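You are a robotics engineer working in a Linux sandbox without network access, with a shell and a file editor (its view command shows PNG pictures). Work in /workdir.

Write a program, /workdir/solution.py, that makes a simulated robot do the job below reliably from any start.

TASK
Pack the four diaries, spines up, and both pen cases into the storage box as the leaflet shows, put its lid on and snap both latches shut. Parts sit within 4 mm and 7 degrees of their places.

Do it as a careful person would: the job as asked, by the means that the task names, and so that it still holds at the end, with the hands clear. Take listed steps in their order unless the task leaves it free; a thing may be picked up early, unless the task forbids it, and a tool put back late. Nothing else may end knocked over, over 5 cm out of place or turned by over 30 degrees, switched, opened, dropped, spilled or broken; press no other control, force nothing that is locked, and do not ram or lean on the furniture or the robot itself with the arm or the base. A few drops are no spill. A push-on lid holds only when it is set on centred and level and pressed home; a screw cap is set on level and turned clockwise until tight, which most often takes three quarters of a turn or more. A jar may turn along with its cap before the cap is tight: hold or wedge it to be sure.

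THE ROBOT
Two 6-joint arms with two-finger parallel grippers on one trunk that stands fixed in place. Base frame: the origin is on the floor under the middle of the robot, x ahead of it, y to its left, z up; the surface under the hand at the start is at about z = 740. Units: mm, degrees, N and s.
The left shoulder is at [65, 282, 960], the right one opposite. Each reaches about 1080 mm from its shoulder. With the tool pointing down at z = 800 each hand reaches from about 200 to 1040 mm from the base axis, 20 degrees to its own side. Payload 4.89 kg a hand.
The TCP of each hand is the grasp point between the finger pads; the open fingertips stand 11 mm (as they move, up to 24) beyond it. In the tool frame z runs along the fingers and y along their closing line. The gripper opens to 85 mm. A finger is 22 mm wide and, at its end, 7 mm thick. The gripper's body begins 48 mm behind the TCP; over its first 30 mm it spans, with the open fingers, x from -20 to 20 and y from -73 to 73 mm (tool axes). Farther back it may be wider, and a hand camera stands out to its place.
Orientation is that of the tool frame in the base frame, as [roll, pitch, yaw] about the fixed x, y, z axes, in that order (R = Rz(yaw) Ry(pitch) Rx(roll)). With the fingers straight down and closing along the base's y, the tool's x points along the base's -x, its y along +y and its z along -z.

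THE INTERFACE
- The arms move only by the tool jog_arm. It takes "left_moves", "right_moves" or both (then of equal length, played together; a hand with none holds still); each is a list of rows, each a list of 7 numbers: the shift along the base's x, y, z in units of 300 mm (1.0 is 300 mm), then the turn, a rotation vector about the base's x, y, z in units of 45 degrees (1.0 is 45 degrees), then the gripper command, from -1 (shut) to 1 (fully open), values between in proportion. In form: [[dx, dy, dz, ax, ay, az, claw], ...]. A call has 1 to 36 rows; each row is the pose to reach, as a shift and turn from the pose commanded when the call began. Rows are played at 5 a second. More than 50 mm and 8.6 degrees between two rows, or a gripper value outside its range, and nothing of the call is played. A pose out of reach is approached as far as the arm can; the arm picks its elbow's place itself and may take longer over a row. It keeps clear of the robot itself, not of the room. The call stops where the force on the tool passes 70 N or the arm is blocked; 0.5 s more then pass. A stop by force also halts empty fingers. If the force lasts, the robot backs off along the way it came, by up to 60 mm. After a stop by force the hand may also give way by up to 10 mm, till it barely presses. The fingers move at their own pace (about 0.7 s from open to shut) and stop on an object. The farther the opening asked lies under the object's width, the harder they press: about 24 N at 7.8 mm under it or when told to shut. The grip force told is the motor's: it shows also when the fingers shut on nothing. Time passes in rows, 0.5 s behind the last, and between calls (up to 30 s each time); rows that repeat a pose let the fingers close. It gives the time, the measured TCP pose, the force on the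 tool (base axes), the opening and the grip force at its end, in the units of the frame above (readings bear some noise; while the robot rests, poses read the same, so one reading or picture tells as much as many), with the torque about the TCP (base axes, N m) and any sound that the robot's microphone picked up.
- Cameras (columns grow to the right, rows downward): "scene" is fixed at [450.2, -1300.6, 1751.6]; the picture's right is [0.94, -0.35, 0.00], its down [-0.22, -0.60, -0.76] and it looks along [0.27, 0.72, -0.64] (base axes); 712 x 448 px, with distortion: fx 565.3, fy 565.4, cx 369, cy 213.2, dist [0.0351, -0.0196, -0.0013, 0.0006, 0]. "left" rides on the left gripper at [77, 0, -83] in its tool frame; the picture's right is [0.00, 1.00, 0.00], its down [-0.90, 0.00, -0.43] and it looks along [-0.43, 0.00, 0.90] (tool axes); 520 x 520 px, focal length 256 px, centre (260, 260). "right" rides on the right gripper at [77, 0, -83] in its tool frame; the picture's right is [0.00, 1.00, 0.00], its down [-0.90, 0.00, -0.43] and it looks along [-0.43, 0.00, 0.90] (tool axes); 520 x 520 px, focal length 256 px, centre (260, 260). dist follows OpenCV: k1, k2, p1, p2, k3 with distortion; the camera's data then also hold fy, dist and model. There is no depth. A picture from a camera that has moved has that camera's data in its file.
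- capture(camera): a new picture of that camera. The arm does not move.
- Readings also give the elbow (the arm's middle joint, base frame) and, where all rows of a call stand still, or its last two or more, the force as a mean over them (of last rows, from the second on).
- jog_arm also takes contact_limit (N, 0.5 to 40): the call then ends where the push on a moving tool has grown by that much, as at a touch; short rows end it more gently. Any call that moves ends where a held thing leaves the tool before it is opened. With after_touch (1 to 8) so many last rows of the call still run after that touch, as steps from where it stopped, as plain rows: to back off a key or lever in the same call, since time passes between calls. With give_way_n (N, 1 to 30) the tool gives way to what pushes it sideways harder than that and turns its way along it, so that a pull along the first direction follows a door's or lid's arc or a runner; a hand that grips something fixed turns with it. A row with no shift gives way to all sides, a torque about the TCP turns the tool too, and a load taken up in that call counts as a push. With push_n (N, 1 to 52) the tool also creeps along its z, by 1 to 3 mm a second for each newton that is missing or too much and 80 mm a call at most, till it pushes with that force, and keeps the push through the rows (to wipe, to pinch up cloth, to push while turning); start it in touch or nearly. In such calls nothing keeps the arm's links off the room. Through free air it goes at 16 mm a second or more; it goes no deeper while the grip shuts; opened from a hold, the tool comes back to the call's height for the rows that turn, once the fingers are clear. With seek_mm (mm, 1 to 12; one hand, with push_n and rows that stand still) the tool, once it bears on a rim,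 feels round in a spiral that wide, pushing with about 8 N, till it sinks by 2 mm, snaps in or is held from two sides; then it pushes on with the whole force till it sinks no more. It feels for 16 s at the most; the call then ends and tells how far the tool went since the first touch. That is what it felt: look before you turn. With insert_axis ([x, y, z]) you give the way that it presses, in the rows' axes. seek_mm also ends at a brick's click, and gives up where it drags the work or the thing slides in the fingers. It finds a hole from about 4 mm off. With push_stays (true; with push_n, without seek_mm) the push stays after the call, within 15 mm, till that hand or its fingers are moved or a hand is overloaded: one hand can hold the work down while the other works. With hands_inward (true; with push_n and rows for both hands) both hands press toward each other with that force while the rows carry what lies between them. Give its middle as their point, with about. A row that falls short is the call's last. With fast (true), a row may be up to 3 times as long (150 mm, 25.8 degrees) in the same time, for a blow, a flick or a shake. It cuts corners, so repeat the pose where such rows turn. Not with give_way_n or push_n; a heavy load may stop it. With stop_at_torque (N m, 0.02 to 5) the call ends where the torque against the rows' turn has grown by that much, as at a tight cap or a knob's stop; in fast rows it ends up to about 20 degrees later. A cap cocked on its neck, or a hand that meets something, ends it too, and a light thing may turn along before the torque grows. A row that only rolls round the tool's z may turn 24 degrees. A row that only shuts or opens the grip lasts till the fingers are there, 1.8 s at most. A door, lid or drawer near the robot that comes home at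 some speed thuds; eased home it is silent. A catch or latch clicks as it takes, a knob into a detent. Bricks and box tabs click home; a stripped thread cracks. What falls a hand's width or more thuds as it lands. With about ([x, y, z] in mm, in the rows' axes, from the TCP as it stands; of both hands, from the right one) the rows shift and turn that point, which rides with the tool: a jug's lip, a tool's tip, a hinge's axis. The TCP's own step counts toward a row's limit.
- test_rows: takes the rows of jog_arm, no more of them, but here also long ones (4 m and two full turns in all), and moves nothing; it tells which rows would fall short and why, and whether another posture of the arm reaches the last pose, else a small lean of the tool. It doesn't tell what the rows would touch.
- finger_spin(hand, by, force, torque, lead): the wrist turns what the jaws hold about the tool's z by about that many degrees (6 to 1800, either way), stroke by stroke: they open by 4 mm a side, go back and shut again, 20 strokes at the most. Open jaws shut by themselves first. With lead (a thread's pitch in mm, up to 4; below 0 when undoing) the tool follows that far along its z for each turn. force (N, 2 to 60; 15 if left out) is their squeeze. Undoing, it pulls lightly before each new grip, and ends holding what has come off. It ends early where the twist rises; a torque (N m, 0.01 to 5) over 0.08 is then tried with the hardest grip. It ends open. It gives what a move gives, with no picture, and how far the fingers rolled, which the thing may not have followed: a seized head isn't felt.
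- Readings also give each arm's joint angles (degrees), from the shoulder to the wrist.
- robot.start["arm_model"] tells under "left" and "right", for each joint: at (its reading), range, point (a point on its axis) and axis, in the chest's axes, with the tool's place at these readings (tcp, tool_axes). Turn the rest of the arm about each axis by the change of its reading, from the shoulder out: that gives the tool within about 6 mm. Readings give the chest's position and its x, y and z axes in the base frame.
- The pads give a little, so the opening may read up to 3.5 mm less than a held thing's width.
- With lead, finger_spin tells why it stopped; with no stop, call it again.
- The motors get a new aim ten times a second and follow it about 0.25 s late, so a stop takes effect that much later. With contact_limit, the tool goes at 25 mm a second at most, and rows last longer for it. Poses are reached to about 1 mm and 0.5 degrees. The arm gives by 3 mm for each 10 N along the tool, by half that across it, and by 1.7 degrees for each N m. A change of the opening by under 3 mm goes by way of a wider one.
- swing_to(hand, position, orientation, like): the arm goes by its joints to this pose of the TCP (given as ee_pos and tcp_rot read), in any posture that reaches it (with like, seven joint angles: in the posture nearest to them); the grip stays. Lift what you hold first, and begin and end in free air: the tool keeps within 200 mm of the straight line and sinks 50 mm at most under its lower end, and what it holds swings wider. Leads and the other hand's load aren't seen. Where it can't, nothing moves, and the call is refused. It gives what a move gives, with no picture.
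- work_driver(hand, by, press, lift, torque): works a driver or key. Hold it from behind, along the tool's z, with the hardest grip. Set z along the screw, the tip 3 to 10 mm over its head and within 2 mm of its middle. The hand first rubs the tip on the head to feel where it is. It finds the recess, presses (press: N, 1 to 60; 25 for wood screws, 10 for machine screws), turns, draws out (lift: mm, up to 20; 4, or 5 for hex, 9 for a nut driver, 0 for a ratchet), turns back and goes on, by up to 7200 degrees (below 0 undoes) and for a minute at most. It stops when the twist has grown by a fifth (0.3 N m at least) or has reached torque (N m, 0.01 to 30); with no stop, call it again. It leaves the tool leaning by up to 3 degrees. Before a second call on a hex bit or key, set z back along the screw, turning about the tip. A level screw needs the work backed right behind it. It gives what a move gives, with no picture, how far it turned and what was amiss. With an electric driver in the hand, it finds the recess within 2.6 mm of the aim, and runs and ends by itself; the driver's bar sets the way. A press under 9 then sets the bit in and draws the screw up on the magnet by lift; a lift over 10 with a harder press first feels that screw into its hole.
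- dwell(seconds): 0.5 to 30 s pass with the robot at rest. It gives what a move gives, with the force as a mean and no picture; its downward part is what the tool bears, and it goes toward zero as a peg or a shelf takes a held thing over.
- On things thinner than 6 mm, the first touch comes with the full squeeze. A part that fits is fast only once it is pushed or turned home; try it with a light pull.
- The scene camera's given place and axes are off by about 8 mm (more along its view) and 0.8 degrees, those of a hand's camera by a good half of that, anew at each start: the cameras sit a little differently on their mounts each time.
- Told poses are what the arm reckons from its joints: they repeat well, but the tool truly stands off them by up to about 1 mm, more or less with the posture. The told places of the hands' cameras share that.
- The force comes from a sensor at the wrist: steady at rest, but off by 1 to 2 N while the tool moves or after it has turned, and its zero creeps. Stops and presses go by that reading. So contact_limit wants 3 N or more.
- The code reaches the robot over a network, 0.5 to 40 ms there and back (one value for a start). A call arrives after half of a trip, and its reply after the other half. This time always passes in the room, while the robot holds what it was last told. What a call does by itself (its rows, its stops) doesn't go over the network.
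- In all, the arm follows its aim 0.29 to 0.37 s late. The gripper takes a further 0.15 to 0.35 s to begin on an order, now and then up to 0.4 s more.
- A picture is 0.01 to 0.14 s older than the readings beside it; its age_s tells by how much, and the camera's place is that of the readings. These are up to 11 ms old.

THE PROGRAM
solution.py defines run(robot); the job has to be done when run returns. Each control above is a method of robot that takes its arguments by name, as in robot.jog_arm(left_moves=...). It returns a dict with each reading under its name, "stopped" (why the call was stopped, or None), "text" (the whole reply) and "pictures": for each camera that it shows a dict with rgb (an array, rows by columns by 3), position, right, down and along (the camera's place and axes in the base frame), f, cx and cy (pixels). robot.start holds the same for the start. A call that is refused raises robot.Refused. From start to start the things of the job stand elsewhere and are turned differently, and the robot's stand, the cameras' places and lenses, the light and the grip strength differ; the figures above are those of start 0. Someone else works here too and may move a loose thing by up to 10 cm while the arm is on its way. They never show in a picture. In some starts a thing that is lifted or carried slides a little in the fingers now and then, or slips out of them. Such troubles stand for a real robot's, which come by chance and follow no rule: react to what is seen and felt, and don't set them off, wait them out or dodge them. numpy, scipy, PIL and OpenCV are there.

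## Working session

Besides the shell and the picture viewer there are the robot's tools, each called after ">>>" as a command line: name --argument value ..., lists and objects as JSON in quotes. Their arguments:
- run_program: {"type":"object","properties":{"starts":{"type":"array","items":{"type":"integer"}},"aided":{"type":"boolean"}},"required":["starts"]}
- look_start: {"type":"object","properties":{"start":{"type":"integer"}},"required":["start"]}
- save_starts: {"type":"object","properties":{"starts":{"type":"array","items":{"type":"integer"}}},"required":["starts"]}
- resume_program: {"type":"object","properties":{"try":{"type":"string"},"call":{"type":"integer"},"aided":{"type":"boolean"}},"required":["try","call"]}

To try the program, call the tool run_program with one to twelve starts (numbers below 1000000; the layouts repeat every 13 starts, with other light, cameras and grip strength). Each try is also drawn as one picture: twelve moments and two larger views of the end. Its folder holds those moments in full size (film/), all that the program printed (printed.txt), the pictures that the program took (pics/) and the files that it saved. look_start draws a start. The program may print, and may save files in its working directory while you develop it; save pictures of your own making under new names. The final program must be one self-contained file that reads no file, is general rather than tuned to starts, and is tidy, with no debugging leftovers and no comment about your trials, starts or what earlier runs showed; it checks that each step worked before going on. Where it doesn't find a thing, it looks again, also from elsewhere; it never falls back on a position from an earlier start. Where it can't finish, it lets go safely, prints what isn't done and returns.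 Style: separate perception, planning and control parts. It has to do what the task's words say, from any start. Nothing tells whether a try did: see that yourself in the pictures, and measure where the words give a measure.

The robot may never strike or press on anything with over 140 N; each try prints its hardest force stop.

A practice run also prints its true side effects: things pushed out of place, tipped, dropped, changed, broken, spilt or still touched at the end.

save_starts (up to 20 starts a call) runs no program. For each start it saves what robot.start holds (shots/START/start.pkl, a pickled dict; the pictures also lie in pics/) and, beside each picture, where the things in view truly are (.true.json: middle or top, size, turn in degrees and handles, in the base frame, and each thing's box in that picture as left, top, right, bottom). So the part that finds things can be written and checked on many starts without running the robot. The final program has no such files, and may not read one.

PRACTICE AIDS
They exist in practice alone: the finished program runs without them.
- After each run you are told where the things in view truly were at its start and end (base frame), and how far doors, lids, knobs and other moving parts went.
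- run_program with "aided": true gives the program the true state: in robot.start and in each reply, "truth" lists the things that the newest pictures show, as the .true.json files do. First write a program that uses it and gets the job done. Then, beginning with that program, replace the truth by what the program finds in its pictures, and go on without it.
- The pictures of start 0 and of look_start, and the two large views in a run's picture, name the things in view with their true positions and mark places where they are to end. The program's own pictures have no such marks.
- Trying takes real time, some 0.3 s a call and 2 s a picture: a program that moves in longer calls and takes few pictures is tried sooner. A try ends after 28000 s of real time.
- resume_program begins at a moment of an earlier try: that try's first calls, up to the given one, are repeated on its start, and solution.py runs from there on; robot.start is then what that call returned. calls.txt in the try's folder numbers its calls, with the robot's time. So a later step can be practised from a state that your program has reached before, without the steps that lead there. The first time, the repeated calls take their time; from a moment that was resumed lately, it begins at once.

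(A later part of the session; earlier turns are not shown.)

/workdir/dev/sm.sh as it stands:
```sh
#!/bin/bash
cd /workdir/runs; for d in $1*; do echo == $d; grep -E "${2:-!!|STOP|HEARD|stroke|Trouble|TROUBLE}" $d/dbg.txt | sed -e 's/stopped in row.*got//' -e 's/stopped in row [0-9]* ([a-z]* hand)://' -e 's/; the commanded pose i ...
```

>>> run_program --starts '[0,2,6,7,8,12]' --aided true

```text
start 0: the program ran to its end; ended at 626 s after 275 calls; force stops 0; side effects: none; picture: runs/020_start0/film.png
truly, at the start (base frame, mm): ribbed storage box middle [856.0, -67.0, 822.0], turned -8.0 degrees; blue diary middle [781.0, 215.0, 812.0], turned -168.0 degrees; pink diary middle [927.0, 245.0, 812.0], turned -168.0 degrees; purple diary middle [729.0, 205.0, 812.0], turned -168.0 degrees; white diary middle [875.0, 235.0, 812.0], turned -168.0 degrees; green pen case middle [828.0, 225.0, 810.0], turned -168.0 degrees; yellow pen case middle [682.0, 195.0, 810.0], turned -168.0 degrees; handled box lid middle [903.0, -564.0, 760.0], turned -108.0 degrees; left ribbed box latch middle [672.0, -41.0, 876.0], turned to 120.0 degrees (shut 0.0, open 120.0); book rack middle [807.0, 221.0, 762.0], turned 12.0 degrees
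truly, at the end (base frame, mm): ribbed storage box middle [823.0, -69.0, 822.0], turned -32.0 degrees; blue diary middle [727.0, -12.0, 806.0], turned 148.0 degrees; pink diary middle [770.0, -37.0, 806.0], turned 149.0 degrees; purple diary middle [811.0, -62.0, 806.0], turned 149.0 degrees; white diary middle [852.0, -87.0, 806.0], turned 148.0 degrees; green pen case middle [889.0, -110.0, 804.0], turned 149.0 degrees; yellow pen case middle [922.0, -130.0, 804.0], turned 148.0 degrees; handled box lid middle [824.0, -68.0, 912.0], turned -32.0 degrees; left ribbed box latch middle [665.0, 28.0, 876.0], turned to 120.0 degrees (shut 0.0, open 120.0)
truly, parts that move: left ribbed box latch turns from 0 (shut) to 120 (open) degrees: 120 at the start, 120 to 120 on the way, 120 at the end; right ribbed box latch turns from 0 (shut) to 120 (open) degrees: 120 at the start, 120 to 120 on the way, 120 at the end
While shutting the first latch: the latch is out of reach.
While shutting the first latch: the latch is out of reach.
While shutting the first latch: the latch is out of reach.
While shutting the first latch: the latch is out of reach.
Not done: shutting the first latch, shutting the second latch.

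start 2: the program ran to its end; ended at 582 s after 251 calls; force stops 0; side effects: none; picture: runs/020_start2/film.png
truly, at the start (base frame, mm): ribbed storage box middle [773.0, -190.0, 822.0], turned -90.0 degrees; blue diary middle [773.0, 102.0, 812.0], turned 173.0 degrees; pink diary middle [921.0, 84.0, 812.0], turned 173.0 degrees; purple diary middle [721.0, 108.0, 812.0], turned 173.0 degrees; white diary middle [869.0, 91.0, 812.0], turned 173.0 degrees; green pen case middle [821.0, 96.0, 810.0], turned 173.0 degrees; yellow pen case middle [673.0, 114.0, 810.0], turned 173.0 degrees; handled box lid middle [909.0, -576.0, 760.0], turned -155.0 degrees; right ribbed box latch middle [775.0, -375.0, 876.0], turned to 120.0 degrees (shut 0.0, open 120.0); left ribbed box latch middle [772.0, -5.0, 876.0], turned to 120.0 degrees (shut 0.0, open 120.0); book rack middle [800.0, 99.0, 762.0], turned -7.0 degrees
truly, at the end (base frame, mm): ribbed storage box middle [773.0, -189.0, 822.0], turned -90.0 degrees; blue diary middle [772.0, -79.0, 806.0], turned 90.0 degrees; pink diary middle [772.0, -128.0, 806.0], turned 90.0 degrees; purple diary middle [773.0, -176.0, 806.0], turned 90.0 degrees; white diary middle [773.0, -223.0, 806.0], turned 90.0 degrees; green pen case middle [773.0, -267.0, 804.0], turned 90.0 degrees; yellow pen case middle [773.0, -305.0, 804.0], turned 90.0 degrees; handled box lid middle [773.0, -189.0, 912.0], turned -90.0 degrees; right ribbed box latch middle [774.0, -358.0, 902.0], turned to -0.0 degrees (shut 0.0, open 120.0)
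truly, parts that move: right ribbed box latch turns from 0 (shut) to 120 (open) degrees: 120 at the start, -0 to 120 on the way, -0 at the end; left ribbed box latch turns from 0 (shut) to 120 (open) degrees: 120 at the start, -0 to 120 on the way, -0 at the end
The box is packed and latched.

start 6: the program ran to its end; ended at 807 s after 333 calls; force stops 0; side effects: none; picture: runs/020_start6/film.png
truly, at the start (base frame, mm): ribbed storage box middle [826.0, -146.0, 822.0], turned 100.0 degrees; blue diary middle [822.0, 200.0, 812.0], turned 171.0 degrees; pink diary middle [970.0, 177.0, 812.0], turned 171.0 degrees; purple diary middle [770.0, 208.0, 812.0], turned 171.0 degrees; white diary middle [917.0, 185.0, 812.0], turned 171.0 degrees; green pen case middle [870.0, 192.0, 810.0], turned 171.0 degrees; yellow pen case middle [723.0, 215.0, 810.0], turned 171.0 degrees; handled box lid middle [829.0, -572.0, 760.0], turned -176.0 degrees; right ribbed box latch middle [795.0, 37.0, 876.0], turned to 120.0 degrees (shut 0.0, open 120.0); left ribbed box latch middle [858.0, -329.0, 876.0], turned to 120.0 degrees (shut 0.0, open 120.0)
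truly, at the end (base frame, mm): ribbed storage box middle [827.0, -147.0, 822.0], turned 99.0 degrees; blue diary middle [845.0, -256.0, 806.0], turned -81.0 degrees; pink diary middle [836.0, -209.0, 806.0], turned -81.0 degrees; purple diary middle [829.0, -161.0, 806.0], turned -80.0 degrees; white diary middle [820.0, -113.0, 806.0], turned -81.0 degrees; green pen case middle [814.0, -70.0, 804.0], turned -80.0 degrees; yellow pen case middle [807.0, -33.0, 804.0], turned -81.0 degrees; handled box lid middle [826.0, -147.0, 912.0], turned 99.0 degrees
truly, parts that move: right ribbed box latch turns from 0 (shut) to 120 (open) degrees: 120 at the start, -0 to 120 on the way, -0 at the end; left ribbed box latch turns from 0 (shut) to 120 (open) degrees: 120 at the start, -0 to 120 on the way, -0 at the end
While packing the yellow pen case: the left hand did not arrive: stopped in row 12 (left hand): the held thing left the tool; the commanded pose is now the measured one.
The box is packed and latched.

start 7: the program ran to its end; ended at 679 s after 281 calls; force stops 0; side effects: none; picture: runs/020_start7/film.png
truly, at the start (base frame, mm): ribbed storage box middle [887.0, -154.0, 822.0], turned 102.0 degrees; blue diary middle [782.0, 178.0, 812.0], turned -162.0 degrees; pink diary middle [924.0, 223.0, 812.0], turned -162.0 degrees; purple diary middle [731.0, 162.0, 812.0], turned -162.0 degrees; white diary middle [873.0, 207.0, 812.0], turned -162.0 degrees; green pen case middle [827.0, 193.0, 810.0], turned -162.0 degrees; yellow pen case middle [685.0, 147.0, 810.0], turned -162.0 degrees; handled box lid middle [917.0, -558.0, 760.0], turned 177.0 degrees; book rack middle [807.0, 186.0, 762.0], turned 18.0 degrees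; right ribbed box latch middle [848.0, 27.0, 876.0], turned to 120.0 degrees (shut 0.0, open 120.0)
truly, at the end (base frame, mm): ribbed storage box middle [886.0, -151.0, 822.0], turned 102.0 degrees; blue diary middle [909.0, -260.0, 806.0], turned -78.0 degrees; pink diary middle [899.0, -211.0, 806.0], turned -78.0 degrees; purple diary middle [888.0, -165.0, 806.0], turned -78.0 degrees; white diary middle [879.0, -120.0, 806.0], turned -78.0 degrees; green pen case middle [870.0, -76.0, 804.0], turned -78.0 degrees; yellow pen case middle [862.0, -38.0, 804.0], turned -78.0 degrees; handled box lid middle [886.0, -151.0, 912.0], turned -78.0 degrees
truly, parts that move: right ribbed box latch turns from 0 (shut) to 120 (open) degrees: 120 at the start, -0 to 120 on the way, -0 at the end; left ribbed box latch turns from 0 (shut) to 120 (open) degrees: 120 at the start, -0 to 120 on the way, -0 at the end
The box is packed and latched.

start 8: the program ran to its end; ended at 856 s after 342 calls; force stops 0; side effects: none; picture: runs/020_start8/film.png
truly, at the start (base frame, mm): ribbed storage box middle [834.0, -187.0, 822.0], turned 168.0 degrees; blue diary middle [782.0, 246.0, 812.0], turned 157.0 degrees; pink diary middle [920.0, 189.0, 812.0], turned 157.0 degrees; purple diary middle [733.0, 267.0, 812.0], turned 157.0 degrees; white diary middle [871.0, 209.0, 812.0], turned 157.0 degrees; green pen case middle [827.0, 228.0, 810.0], turned 157.0 degrees; yellow pen case middle [689.0, 285.0, 810.0], turned 157.0 degrees; handled box lid middle [936.0, -560.0, 760.0], turned -3.0 degrees; right ribbed box latch middle [653.0, -148.0, 876.0], turned to 120.0 degrees (shut 0.0, open 120.0)
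truly, at the end (base frame, mm): ribbed storage box middle [841.0, -192.0, 822.0], turned 132.0 degrees; blue diary middle [915.0, -275.0, 806.0], turned -48.0 degrees; pink diary middle [883.0, -240.0, 806.0], turned -47.0 degrees; purple diary middle [850.0, -204.0, 806.0], turned -48.0 degrees; white diary middle [818.0, -166.0, 806.0], turned -48.0 degrees; green pen case middle [788.0, -136.0, 804.0], turned -48.0 degrees; yellow pen case middle [763.0, -107.0, 804.0], turned 132.0 degrees; handled box lid middle [842.0, -192.0, 912.0], turned 132.0 degrees; right ribbed box latch middle [728.0, -67.0, 902.0], turned to -0.0 degrees (shut 0.0, open 120.0)
truly, parts that move: right ribbed box latch turns from 0 (shut) to 120 (open) degrees: 120 at the start, -0 to 120 on the way, -0 at the end; left ribbed box latch turns from 0 (shut) to 120 (open) degrees: 120 at the start, -0 to 120 on the way, -0 at the end
The box is packed and latched.

start 12: the program ran to its end; ended at 731 s after 306 calls; force stops 0; side effects: none; picture: runs/020_start12/film.png
truly, at the start (base frame, mm): ribbed storage box middle [852.0, -243.0, 822.0], turned -168.0 degrees; blue diary middle [757.0, 112.0, 812.0], turned -176.0 degrees; pink diary middle [906.0, 123.0, 812.0], turned -176.0 degrees; purple diary middle [704.0, 108.0, 812.0], turned -176.0 degrees; white diary middle [853.0, 119.0, 812.0], turned -176.0 degrees; green pen case middle [805.0, 115.0, 810.0], turned -176.0 degrees; yellow pen case middle [656.0, 104.0, 810.0], turned -176.0 degrees; handled box lid middle [802.0, -606.0, 760.0], turned 177.0 degrees; right ribbed box latch middle [671.0, -280.0, 876.0], turned to 120.0 degrees (shut 0.0, open 120.0); book rack middle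 [783.0, 114.0, 762.0], turned 4.0 degrees
truly, at the end (base frame, mm): ribbed storage box middle [819.0, -181.0, 822.0], turned -146.0 degrees; blue diary middle [912.0, -120.0, 806.0], turned 34.0 degrees; pink diary middle [871.0, -148.0, 806.0], turned 34.0 degrees; purple diary middle [831.0, -174.0, 806.0], turned 34.0 degrees; white diary middle [792.0, -200.0, 806.0], turned 34.0 degrees; green pen case middle [756.0, -226.0, 804.0], turned 34.0 degrees; yellow pen case middle [724.0, -247.0, 804.0], turned 34.0 degrees; handled box lid middle [819.0, -181.0, 912.0], turned -146.0 degrees; right ribbed box latch middle [680.0, -276.0, 902.0], turned to -0.0 degrees (shut 0.0, open 120.0)
truly, parts that move: right ribbed box latch turns from 0 (shut) to 120 (open) degrees: 120 at the start, -0 to 120 on the way, -0 at the end; left ribbed box latch turns from 0 (shut) to 120 (open) degrees: 120 at the start, -0 to 120 on the way, -0 at the end
While shutting the second latch: the latch is out of reach.
The box is packed and latched.
```

```bash
/workdir/dev/sm.sh 020 '!!|latch|stroke|Trouble|TROUBLE'
```

```text
== 020_start0
[48 115s] !!MOVED ribbed storage box [860, -68, 822] -8.0 -> [823, -69, 822] -32.0 tilt 0 since 47
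[255 602s] TROUBLE the latch is out of reach None
[261 608s] TROUBLE the latch is out of reach None
[267 614s] TROUBLE the latch is out of reach None
[273 621s] TROUBLE the latch is out of reach None
== 020_start12
[63 149s] !!MOVED ribbed storage box [857, -242, 822] -168.0 -> [821, -182, 823] -145.0 tilt 0 since 62
[263 634s] stroke (1, 'right', 0.0) (False, False)
[268 646s] stroke (1, 'right', 0.0) (False, True)
[274 657s] latch 0.119 None
[277 660s] TROUBLE the latch is out of reach None
[292 694s] stroke (-1, 'left', 4.1) (False, False)
[297 709s] stroke (-1, 'left', 5.1) (False, True)
[304 726s] latch 0.139 None
== 020_start2
[52 117s] !!SLID blue diary [-0.4 -0.1 69.3] -> [ 0.8 -0.2 76.3] tilt 0 6 since 51
[58 130s] !!SLID blue diary [ 1.6 -0.8 75.5] -> [ 1.8 -0.4 81.6] tilt 2 3 since 57
[73 164s] !!SLID pink diary [-0. 1.3 59.7] -> [ 0.7 0. 66.4] tilt 11 8 since 72
[118 269s] !!SLID white diary [-13.6 -0.1 58.3] -> [-15.5 0.1 61.8] tilt 8 5 since 117
[195 449s] !!SLID handled box lid [ 1. -0.1 21.8] -> [ 0.9 -0.4 25.7] tilt 0 0 since 194
[215 496s] stroke (1, 'right', 0.0) (False, False)
[220 508s] stroke (1, 'right', 0.0) (False, True)
[226 521s] latch 0.139 None
[238 552s] stroke (-1, 'left', 0.0) (False, False)
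[243 564s] stroke (-1, 'left', 0.0) (False, True)
[249 577s] latch 0.141 None
== 020_start6
[102 252s] !!SLID pink diary [-13. 0.7 58. ] -> [-15.3 -0.4 64.5] tilt 7 13 since 101
[106 272s] !!SLID pink diary [-15.5 0. 64.3] -> [-18.7 -0.4 69.5] tilt 3 1 since 105
[190 477s] !!FELL yellow pen case [722, 215, 850] 171.0 -> [723, 215, 810] 171.0 tilt 0 since 189
[190 477s] TROUBLE the left hand did not arrive: the held thing left the tool None
[299 725s] stroke (1, 'left', 0.0) (False, False)
[304 738s] stroke (1, 'left', 0.0) (False, True)
[310 751s] latch 0.123 None
[320 777s] stroke (-1, 'right', 0.1) (False, False)
[325 789s] stroke (-1, 'right', 0.1) (False, True)
[331 801s] latch 0.127 None
== 020_start7
[54 127s] !!SLID blue diary [-4.7 -1.2 69.3] -> [-5. -0.3 74. ] tilt 11 11 since 53
[98 236s] !!SLID pink diary [ 9.2 0.5 59.7] -> [10.4 -0.4 62.2] tilt 10 0 since 97
[116 277s] !!SLID purple diary [-0.1 0.9 59.7] -> [-0.1 0.1 66.2] tilt 2 5 since 115
[140 331s] !!SLID white diary [-3.3 -0.6 61.2] -> [-6.3 0.1 64.4] tilt 0 1 since 139
[213 529s] !!SLID handled box lid [ 0.6 -0.1 22.4] -> [ 0.8 -0.1 28.4] tilt 1 0 since 212
[248 599s] stroke (1, 'left', 0.0) (False, False)
[253 611s] stroke (1, 'left', 0.0) (False, True)
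[259 625s] latch 0.126 None
[269 651s] stroke (-1, 'right', 0.2) (False, False)
[274 663s] stroke (-1, 'right', 0.4) (False, True)
[280 675s] latch 0.122 None
== 020_start8
[308 775s] stroke (1, 'left', 0.0) (False, False)
[313 787s] stroke (1, 'left', 0.0) (False, True)
[319 800s] latch 0.143 None
[329 826s] stroke (-1, 'right', 1.5) (False, False)
[334 839s] stroke (-1, 'right', 1.6) (False, True)
[340 851s] latch 0.138 None
```

```bash
cd /workdir/dev; wc -l src/*; cat order.txt; cat build.sh; cat src/a_head.py src/a_grip.py src/a_scene.py
```

```text
   20 src/a_grip.py
  156 src/a_head.py
   96 src/a_scene.py
  256 src/b_see.py
  210 src/b_things.py
   52 src/c_arm.py
  103 src/c_world.py
  254 src/d_plan.py
   88 src/e_hand.py
  444 src/f_job.py
 1679 total
a_head.py a_grip.py a_scene.py b_see.py b_things.py c_arm.py c_world.py d_plan.py e_hand.py f_job.py
#!/bin/bash
cd /workdir/dev/src; cat $(cat ../order.txt) > /workdir/solution.py
cd ..; for f in "$@"; do cat $f >> /workdir/solution.py; done
"""Packs four diaries and two pen cases into the storage box, puts the lid on and latches it.

Perception fits outlines of the known things to the hand cameras' pictures, planning chooses
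grasps and paths within the arms' reach, and control carries them out and checks each step.
Lengths are in mm and angles in degrees; a pose is a 4 x 4 matrix in the base frame.
"""
import functools
import itertools
import math
from dataclasses import dataclass, field, replace

import cv2
import numpy as np
from scipy.ndimage import gaussian_filter, gaussian_filter1d, map_coordinates
from scipy.optimize import least_squares
from scipy.spatial.transform import Rotation, Slerp

# ======================================================================================
# The things of the job
# ======================================================================================

TABLE = 740.0
TABLE_FRONT = 640.0             # the box's foot is never dragged nearer than this


@dataclass(frozen=True)
class Thing:
    """Something to carry. Its frame lies in the middle of its underside, with z up.

    For a diary, x runs from the front cover to the back and y along the spine; for the lid,
    y runs along the handle. So the fingers always close along x.
    """
    name: str
    size: tuple
    grip: float                 # width between the fingers
    weight: float               # N
    hue: float | None = None    # of the top face; None for white
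    slot: float = 0.0           # place along the box's x


DIARY, PEN_CASE = (28.0, 170.0, 124.0), (18.0, 170.0, 120.0)
ROUNDING = 4.0                  # of a part's edges
SPINE = 11.0                    # how far a spine's colour reaches down a diary's end

# The leaflet's steps 2 to 4, two parts to a step, the one at the box's end first. The box's x
# runs from the wide slots to the narrow ones, and the diaries' backs face that way.
PARTS = (
    Thing("blue diary", DIARY, 28.0, 3.9, 217.0, -110.0),
    Thing("pink diary", DIARY, 28.0, 3.9, 338.0, -62.0),
    Thing("purple diary", DIARY, 28.0, 3.9, 272.0, -14.0),
    Thing("white diary", DIARY, 28.0, 3.9, None, 34.0),
    Thing("yellow pen case", PEN_CASE, 18.0, 1.4, 49.0, 115.0),
    Thing("green pen case", PEN_CASE, 18.0, 1.4, 118.0, 77.0),
)
LID = Thing("lid", (246.0, 332.0, 17.0), 20.0, 1.7)

# Heights above the table, or above the lid's underside for its handle.
RACK_FLOOR, RACK_PEGS = 10.0, 44.0
BOX_FLOOR, BOX_RIBS, BOX_RIM, LID_SEAT = 4.0, 50.0, 165.3, 152.0
HANDLE_FOOT, HANDLE_TOP, HANDLE_REACH = 17.0, 39.0, 63.0

# The box's three beads as rounded rectangles: half length, half width, radius, height.
FOOT_BEAD = (132.5, 90.6, 18.4, 2.0)
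FLANGE_BEAD = (159.5, 116.8, 37.0, 151.5)
TOP_BEAD = (149.6, 106.4, 29.2, 163.8)
RIBS, RIB_ROW = (-86.0, -38.0, 10.0, 58.0, 96.0), 48.0

HINGE = (169.5, 144.3)          # a latch's hinge: distance from the box's middle, height
LATCH_HALF = 42.0
LATCH_FACE = [(2.5, 0, z) for z in range(8, 25, 2)] + [(8.0, 0, 24.5)]    # ends at its thumb tab

FINGERTIP = 24.0                # beyond the TCP, with the fingers nearly shut
CAMERA = np.array([77.0, 0.0, -83.0])


class Trouble(Exception):
    """A step did not work out; the message says what was seen or felt."""


# ======================================================================================
# Geometry
# ======================================================================================

DOWN = np.diag([-1.0, 1.0, -1.0, 1.0])
inv = np.linalg.inv


def frame(x=0.0, y=0.0, z=0.0, roll=0.0, tilt=0.0, yaw=0.0):
    """Poses from shifts and turns about the fixed x, y and z; the arguments broadcast."""
    values = np.stack(np.broadcast_arrays(x, y, z, roll, tilt, yaw), axis=-1).astype(float)
    flat = values.reshape(-1, 6)
    poses = np.tile(np.eye(4), (len(flat), 1, 1))
    poses[:, :3, :3] = Rotation.from_euler("xyz", flat[:, 3:], degrees=True).as_matrix()
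    poses[:, :3, 3] = flat[:, :3]
    return poses.reshape(values.shape[:-1] + (4, 4))


def transform(poses, points):
    return np.asarray(points) @ np.swapaxes(poses[..., :3, :3], -1, -2) + poses[..., None, :3, 3]


def combinations(*axes):
    """All combinations of the given values, one array for each argument."""
    return np.array(list(itertools.product(*axes)), float).T


def heading(pose):
    return math.degrees(math.atan2(pose[1, 0], pose[0, 0]))


def slant(pose):
    return math.degrees(math.acos(np.clip(pose[2, 2], -1.0, 1.0)))


def apart(a, b):
    """Distance and angle between two poses."""
    turn = Rotation.from_matrix(b[:3, :3] @ a[:3, :3].T)
    return np.linalg.norm(b[:3, 3] - a[:3, 3]), math.degrees(turn.magnitude())


def close(a, b, distance, angle):
    shift, turn = apart(a, b)
    return shift <= distance and turn <= angle


def facing(pose, other):
    """The pose or its half turn, whichever points its x more like the other's."""
    return pose if pose[:3, 0] @ other[:3, 0] >= 0 else pose @ frame(yaw=180)


def blend(a, b, step, turn, long_way=False):
    """Poses after a up to b, turning about the vertical either way round and tipping the rest."""
    _, _, sine, cosine = Rotation.from_matrix(b[:3, :3] @ a[:3, :3].T).as_quat()
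    spin = (math.degrees(2 * math.atan2(sine, cosine)) + 180) % 360 - 180
    rest = Rotation.from_matrix((frame(yaw=-spin) @ b)[:3, :3] @ a[:3, :3].T).as_rotvec()
    if long_way:
        spin -= math.copysign(360, spin)
    shift = b[:3, 3] - a[:3, 3]
    angle = math.hypot(spin, math.degrees(np.linalg.norm(rest)))
    count = max(1, math.ceil(np.linalg.norm(shift) / step), math.ceil(angle / turn))
    share = np.arange(1, count + 1) / count
    poses = frame(yaw=spin * share)
    poses[:, :3, :3] @= Rotation.from_rotvec(share[:, None] * rest).as_matrix() @ a[:3, :3]
    poses[:, :3, 3] = a[:3, 3] + share[:, None] * shift
    return poses


def part_way(low, high, height):
    """The pose at this height above low on the straight way to high."""
    share = height / (high[2, 3] - low[2, 3])
    turn = Rotation.from_matrix(high[:3, :3] @ low[:3, :3].T).as_rotvec()
    pose = frame(*(low[:3, 3] + share * (high[:3, 3] - low[:3, 3])))
    pose[:3, :3] = Rotation.from_rotvec(share * turn).as_matrix() @ low[:3, :3]
    return pose


def gripper_balls(opening):
    """Balls (x, y, z, radius in the tool frame) that fill the gripper at this opening."""
    pad = opening / 2
    tip = math.sqrt(57.5**2 - (pad - 5.7)**2) - 33.0
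    inner, outer = np.array([pad + 7.5, tip - 44.5]), np.array([pad + 25.5, tip - 51.0])
    pivot = np.array([30.6, -83.5])
    span = np.linalg.norm(outer - pivot)
    swing = (math.atan2(*(outer - pivot)[::-1])
             - math.acos((31.7**2 + span**2 - 47.7**2) / (2 * 31.7 * span)))
    crank = pivot + 31.7 * np.array([math.cos(swing), math.sin(swing)])
    quarter = [(7.5, pad + 3.7, tip - back, 3.7) for back in (3.7, 13, 23, 33)]
    quarter += [(4.0, pad + 9.5, tip - back, 4.0) for back in (13, 22, 31)]
    quarter += [(13.5, *point, 6.0) for point in np.linspace(inner, (13.2, -77.5), 3)]
    quarter += [(7.5, *(outer + share * (crank - outer)), 6.0)
                for share in (0, 0.1, 0.2, 0.3, 0.45, 0.7, 1)]
    fingers = [(sx * x, sy * y, z, r) for x, y, z, r in quarter for sx in (1, -1) for sy in (1, -1)]
    body = [(0, 18, -85, 22), (0, -18, -85, 22), (0, 0, -112, 38), (0, 0, -145, 40),
            (0, 0, -190, 44), (86, 0, -98, 23), (-43, 0, -82, 19), (-43, 0, -104, 19)]
    return np.array(fingers + body, float)

def solid(thing, pose):
    """A thing as a block: the pose of its middle and its half sizes."""
    half = np.array(thing.size) / 2
    return pose @ frame(z=half[2]), half


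def block_points(thing):
    """Points all along a thing's edges, in its frame."""
    x, y, z = thing.size
    axes = [np.linspace(a, b, 2 + int((b - a) // 15))
            for a, b in ((-x / 2, x / 2), (-y / 2, y / 2), (0, z))]
    points = combinations(*axes).T
    outermost = (points == points.min(axis=0)) | (points == points.max(axis=0))
    return points[outermost.sum(axis=1) >= 2]


@dataclass(frozen=True)
class Spot:
    """Where a thing can be set down: a thing's home in the box, or the place it was found at."""
    owner: Thing
    in_box: bool
    turn: float = 0.0


@dataclass
class Scene:
    """Where things were last seen. What a hand holds is not among the places."""
    box: np.ndarray | None = None
    places: dict = field(default_factory=dict)
    stands: dict = field(default_factory=dict)      # the rack's slots and the lid's first place
    shut: frozenset = frozenset()                   # the box's ends (1, -1) whose latch is shut

    def without(self, thing):
        return replace(self, places={t: p for t, p in self.places.items() if t != thing})

    def with_box(self, box):
        """The scene with the box, and what is in or on it, at another pose."""
        shift = box @ inv(self.box)
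        return replace(self, box=box, places={thing: shift @ pose if self.in_box(pose) else pose
                                              for thing, pose in self.places.items()})

    def record(self, thing, pose):
        """Notes a pose. A part that has not left its slot of the rack tells where the rack is."""
        before = self.places.get(thing)
        pose = facing(pose, np.eye(4) if before is None else before)
        if thing in self.stands and self.stands[thing] is before:
            if thing is not LID and not close(before, pose, 8, 4):
                for part in self.stands.keys() - {LID}:
                    stand = pose @ inv(before) @ self.stands[part]
                    if self.places.get(part) is self.stands[part]:
                        self.places[part] = stand
                    self.stands[part] = stand
            self.stands[thing] = pose
        elif not self.in_box(pose):
            self.stands.setdefault(thing, pose)
        self.places[thing] = pose

    def under(self, thing, pose):
        """Where the thing would stand after going straight down from this pose."""
        floors = (0.0, LID_SEAT) if thing is LID else (RACK_FLOOR, BOX_FLOOR)
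        return frame(*pose[:2, 3], TABLE + floors[self.in_box(pose)], yaw=heading(pose))

    def in_box(self, pose):
        return bool((np.abs((inv(self.box) @ pose)[:2, 3]) < TOP_BEAD[:2]).all())

    def lid_is_on(self):
        return LID in self.places and self.in_box(self.places[LID])

    def is_home(self, thing, within):
        pose, home = self.places[thing], self.home(thing)
        return close(home, pose if thing.size == DIARY else facing(pose, home), within, 3)

    def home(self, thing):
        return self.box @ (frame(z=LID_SEAT, yaw=90) if thing is LID
                           else frame(x=thing.slot, z=BOX_FLOOR))

    def at(self, spot):
        pose = self.home(spot.owner) if spot.in_box else self.stands[spot.owner]
        return pose @ frame(yaw=spot.turn)

    def hinge(self, end):
        """A latch's frame: x outward, y along the hinge."""
        return self.box @ frame(yaw=90 - 90 * end) @ frame(x=HINGE[0], z=HINGE[1])

    def blocks(self):
        """All that is opaque; the box itself is clear."""
        blocks = [solid(thing, pose) for thing, pose in self.places.items()]
        blocks += [(pose @ frame(z=RACK_PEGS / 2 - RACK_FLOOR), np.array([27, 65, RACK_PEGS / 2]))
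                   for thing, pose in self.stands.items() if thing is not LID]
        if self.box is not None:
            rise = 13 if self.lid_is_on() else 0        # an open latch may stand up by then
            blocks += [(self.hinge(end) @ frame(x=14, z=rise - 7),
                        np.array([17, LATCH_HALF, rise + 9])) for end in {1, -1} - self.shut]
        return blocks
```

```bash
cd /workdir/dev; cat src/d_plan.py
```

```text
# ======================================================================================
# Planning: grasps, carries and latch strokes
# ======================================================================================

CARRY_HEIGHT = TABLE + BOX_RIM + 18     # of a carried thing's lowest point


def grips_of(thing):
    """Tool poses in the thing's frame, and what each costs in safety."""
    if thing is LID:
        lean, tilt, flip = combinations(range(-30, 31, 5), (0, -4, 4, -8, 8), (-90, 90))
        tips = frame(z=HANDLE_FOOT + 1 + 0.2 * np.abs(lean) + 0.3 * np.abs(tilt), roll=lean,
                     tilt=tilt)
        cost = np.abs(lean) / 15 + np.abs(tilt) / 2
    else:
        shifts = np.array([0, -1, 1, -2, 2]) * (10 if thing.weight > 2 else 20)
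        lean, shift, depth, flip = combinations(
            (0, -7, 7, -14, 14, -21, 21, -29, 29, -37, 37, -45, 45), shifts, (26, 21, 16), (-90, 90))
        camera_low = lean * np.sign(flip)
        tips = frame(y=shift, z=thing.size[2] - depth, roll=lean)
        cost = (lean / 22)**2 + (shift * thing.weight / 55)**2 + (26 - depth) / 6
        cost += np.maximum(camera_low - 8, 0) / 10
        cost[(depth > 36 - 19.5 * np.tan(np.radians(np.abs(lean)))) | (camera_low > 22)] = np.inf
    grips = tips @ frame(yaw=flip) @ DOWN @ frame(z=-FINGERTIP)
    return grips[np.isfinite(cost)], cost[np.isfinite(cost)]


@dataclass(frozen=True)
class Dock:
    """How a thing is held at its place: tipped within the slot's play and raised a little."""
    tilt: float
    rise: float
    spare: float                # the open fingers' width beyond the thing's

    def offset(self, thing):
        edge = thing.size[0] / 2 * abs(math.sin(math.radians(self.tilt)))
        return frame(z=20 + edge + self.rise, tilt=self.tilt) @ frame(z=-20)

    def meeting(self, thing, place, grips):
        """The tool at its docked slant, with the fingertips round the still upright thing."""
        tools = place @ self.offset(thing) @ grips
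        tip = (0, 0, FINGERTIP, 1)
        tools[..., 3] += place @ grips @ tip - tools @ tip
        return tools


def best_docks(scene, side, thing, place, grips, taking):
    """For each grip the best dock at this place, and its cost: infinite where there is none."""
    if thing is LID:
        docks = [Dock(0, 0, 22)]
    elif taking:
        docks = [Dock(tilt, 0, spare) for tilt in (0, -3, 3, -6, 6) for spare in (11, 7)]
    else:
        docks = [Dock(tilt, rise, 5) for tilt in (0, -2.5, 2.5, -5, 5) for rise in (0, 6, 12)]
    costs = np.full((len(docks), len(grips)), np.inf)
    for cost, dock in zip(costs, docks):
        own = (dock.tilt / 4.5)**2 + dock.rise / 2 + (dock.spare == 7)
        held = place @ dock.offset(thing) @ grips
        tools = dock.meeting(thing, place, grips) if taking else held
        open_to = (own < costs.min(axis=0)) & reachable(scene, side, tools, 1.5)
        if open_to.any():
            arm = posture(side, tools[open_to])
            room = gripper_room(scene, tools[open_to], thing.grip + dock.spare)
            cost[open_to] = np.where(room < -0.3, np.inf, own + np.maximum(3.5 - room, 0)**2 / 4
                                     + np.maximum(14 - arm.slack, 0)**2 / 30
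                                     + np.maximum(np.abs(arm.spin) - 150, 0) / 5)
    return [docks[k] for k in costs.argmin(axis=0)], costs.min(axis=0)


def carried_above(side, thing, pose, grip):
    """The tool pose at which the thing, lifted straight up from this pose, clears everything."""
    height = max(CARRY_HEIGHT - pose[2, 3], 45.0)
    for _ in range(3):
        top = raised(side, pose @ grip, pose[:3, 3], height)
        height += max(CARRY_HEIGHT - transform(top, load_points(thing, grip))[:, 2].min(), 0)
    return top


def way_down(side, thing, place, dock, grip):
    """Tool poses for setting a thing down: high above its place, at the mouth of it, seated."""
    centred = place @ frame(tilt=dock.tilt)
    top = carried_above(side, thing, centred, grip)
    mouth = part_way(centred @ grip, top, 21 if thing is LID else BOX_RIBS + 9)
    return top, mouth, place @ dock.offset(thing) @ grip


def load_points(thing, grip):
    return transform(inv(grip), block_points(thing))


@dataclass
class Carry:
    side: str
    grip: np.ndarray
    dock: Dock                  # where the thing is taken
    goal: Spot
    cost: float


def best_carries(scene, thing, place, goals):
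    """For each goal that one hand can take the thing to from this place, the safest way."""
    grips, grip_costs = grips_of(thing)
    takes = {side: best_docks(scene, side, thing, place, grips, True) for side in SIDES}
    for goal in goals:
        options = []
        for side, (docks, costs) in takes.items():
            usable = np.flatnonzero(np.isfinite(costs))
            if len(usable):
                puts = best_docks(scene, side, thing, scene.at(goal), grips[usable], False)
                options += [(Carry(side, grips[k], docks[k], goal, grip_costs[k] + costs[k] + cost),
                             put) for k, put, cost in zip(usable, *puts) if np.isfinite(cost)]
        for carry, put in sorted(options, key=lambda option: option[0].cost)[:12]:
            ends = [carried_above(carry.side, thing, pose @ dock.offset(thing), carry.grip)
                    for pose, dock in ((place, carry.dock), (scene.at(goal), put))]
            if transit(scene, carry.side, *ends, thing.grip, load_points(thing, carry.grip)):
                yield carry
                break


def spare_spots(scene, thing):
    """The empty places, other than its home, where the thing could wait, either way round."""
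    owners = [LID] if thing is LID else [part for part in PARTS if part.grip >= thing.grip]
    spots = [Spot(owner, in_box, turn) for in_box in (True, False) for owner in owners
             for turn in (0, 180) if (owner != thing if in_box else owner in scene.stands)]
    return [spot for spot in spots
            if all(apart(scene.at(spot), pose)[0] > 20 for pose in scene.places.values())]


def plan_carry(scene, thing):
    """The next carry toward the thing's home: straight there, or to a spot for a new grip."""
    def cheapest(carries):
        return min(carries, key=lambda carry: carry.cost, default=None)

    place, rest = scene.places[thing], scene.without(thing)
    homes = [Spot(thing, True, turn) for turn in ((0,) if thing.size == DIARY else (0, 180))]
    carries = list(best_carries(rest, thing, place, homes))
    if thing is not LID and all(carry.cost > 6 for carry in carries):
        for first in best_carries(rest, thing, place, spare_spots(scene, thing)):
            second = cheapest(best_carries(rest, thing, scene.at(first.goal), homes))
            if second:
                extra = 2 if first.goal.in_box else 3.5
                carries.append(replace(first, cost=first.cost + second.cost + extra))
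    return cheapest(carries)


@dataclass
class Stroke:
    side: str
    tools: np.ndarray           # poses in the hinge's frame, beginning and ending in free air
    cost: float


def lift_stroke(attitude):
    """The shut fingers slide under the open latch's edge and follow it up its arc."""
    along = attitude[:3, 2]
    upward = (0, 0, 1) - along[2] * along
    contact = (FINGERTIP - 14) * along + 11 * upward / np.linalg.norm(upward)
    angles = np.radians(np.arange(122, 45, -12))
    across = -LATCH_HALF * along[1] / np.linalg.norm(along[:2])
    arc = frame(27.8 * np.sin(angles), across, 27.8 * np.cos(angles)) @ frame(*-contact) @ attitude
    under = frame(z=-10) @ arc[0]
    return np.array([frame(x=8) @ under @ frame(z=-40), under, *arc,
                     frame(x=18) @ arc[-1] @ frame(z=-15)])


def press_stroke(attitude):
    """The shut fingers push the raised latch in over the lid. They rise with it as it turns,
    since their friction would jam it otherwise."""
    corners = transform(attitude, combinations((-11, 11), (-7, 7), (FINGERTIP,)).T)
    leading = corners[corners[:, 0] < corners[:, 0].min() + 1].mean(axis=0)
    balls, tools = gripper_balls(0), []
    for latch in transform(frame(tilt=(55, 42, 30, 19, 8, -3)), LATCH_FACE):
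        tool = frame(*((0, 0, latch[-1, 2] - 9) - leading))
        x, _, z = transform(tool @ attitude, balls[:, :3]).T
        overlaps = (latch[:, :1] - x + balls[:, 3])[np.abs(latch[:, 2:] - z) < 3.5]
        tools.append(frame(x=overlaps.max()) @ tool @ attitude)
    return np.array([frame(x=28) @ tools[0], *tools, frame(x=38) @ tools[-1]])


@functools.cache
def strokes_of(shape):
    """The stroke for each attitude of the tool that may serve, and what each costs."""
    swing, leans, rolls = ((105, (63, 55, 47, 40), (180,)) if shape is lift_stroke
                           else (150, (55, 47, 40, 25, 10), (180, -90, 90)))
    bearing, lean, roll = combinations(range(-swing, swing + 1, 15), leans, rolls)
    attitudes = frame(tilt=lean, yaw=bearing) @ frame(yaw=roll) @ DOWN
    return (np.array([shape(attitude) for attitude in attitudes]),
            (bearing / 50)**2 + np.abs(lean - 55) / 15 + (roll != 180))


def plan_stroke(scene, end, shape, prefer=None):
    """The handiest way to make a stroke at the latch of this end of the box, or None."""
    hinge, rest = scene.hinge(end), replace(scene, shut=scene.shut | {end})
    strokes, costs = strokes_of(shape)
    options = []
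    for side in SIDES:
        slack = posture(side, hinge @ strokes).slack.min(axis=1)
        total = costs + 2 * (prefer not in (None, side)) + np.exp(1 - slack / 15)
        options += [Stroke(side, strokes[k], total[k]) for k in np.flatnonzero(slack > 4)]
    for stroke in sorted(options, key=lambda option: option.cost):
        tools = hinge @ stroke.tools
        if (gripper_room(rest, tools, 0).min() > 1.5 and gripper_room(scene, tools[0], 0) > 1
                and reachable(scene, stroke.side, tools).all()):
            return stroke
    return None


def awkwardness(scene):
    """How hard the latches and the end slots are to get at where the box stands."""
    packed = replace(scene, places={thing: scene.home(thing) for thing in (*PARTS, LID)})
    strokes = [plan_stroke(packed, end, lift_stroke) for end in (1, -1)]
    if not all(strokes):
        return math.inf
    worst = max(stroke.cost for stroke in strokes)
    for part in PARTS:
        if abs(part.slot) > 100:
            grips, costs = grips_of(part)
            worst = max(worst, min(
                (costs + best_docks(Scene(scene.box), side, part, scene.home(part), grips,
                                    False)[1]).min() for side in SIDES) - 2)
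    return worst


def plan_drag(scene, bearable):
    """The side and the tool's poses to drag the box by its rim to where all of it is within reach.

    None if it stands well enough or there is no room.
    """
    present = awkwardness(scene)
    if present < bearable:
        return None
    others = Scene(None, {thing: pose for thing, pose in scene.places.items()
                          if not scene.in_box(pose)}, scene.stands)
    latches = combinations((-HINGE[0] - 31, HINGE[0] + 31), range(-42, 43, 14), (128, 144)).T
    hull = np.vstack([BOX_OUTLINE.points + (0, 0, 12), latches])
    least = min(8.0, clearance(others, transform(scene.box, hull)).min() - 1)
    moves = combinations((0, -20, -38, -70, -110), (0, -20, 20, -60, 60), (0, -12, 12, -24, 24)).T
    for x, y, turn in sorted(moves, key=lambda move: np.linalg.norm(move * (1, 1, 1.3))):
        goal = frame(x, y) @ scene.box @ frame(yaw=turn)
        boxes = np.array([scene.box, *blend(scene.box, goal, 5, 2)])
        if (clearance(others, transform(boxes, hull)).min() < least
                or transform(goal, hull[hull[:, 2] < 20])[:, 0].min() < TABLE_FRONT
                or awkwardness(scene.with_box(goal)) > min(5.5, present - 1)):
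            continue
        walls = [frame(yaw=way) @ frame(TOP_BEAD[way % 180 // 90], 0, BOX_RIM - 9, yaw=flip) @ DOWN
                 @ frame(z=-FINGERTIP) for way in range(0, 360, 90) for flip in (-90, 90)]
        for wall in sorted(walls, key=lambda wall: (scene.box @ wall)[0, 3]):
            for side in SIDES:
                if (reachable(scene, side, boxes @ wall, 15).all()
                        and np.ptp(posture(side, boxes @ wall).spin) < 90):
                    return side, boxes @ wall
    return None
```

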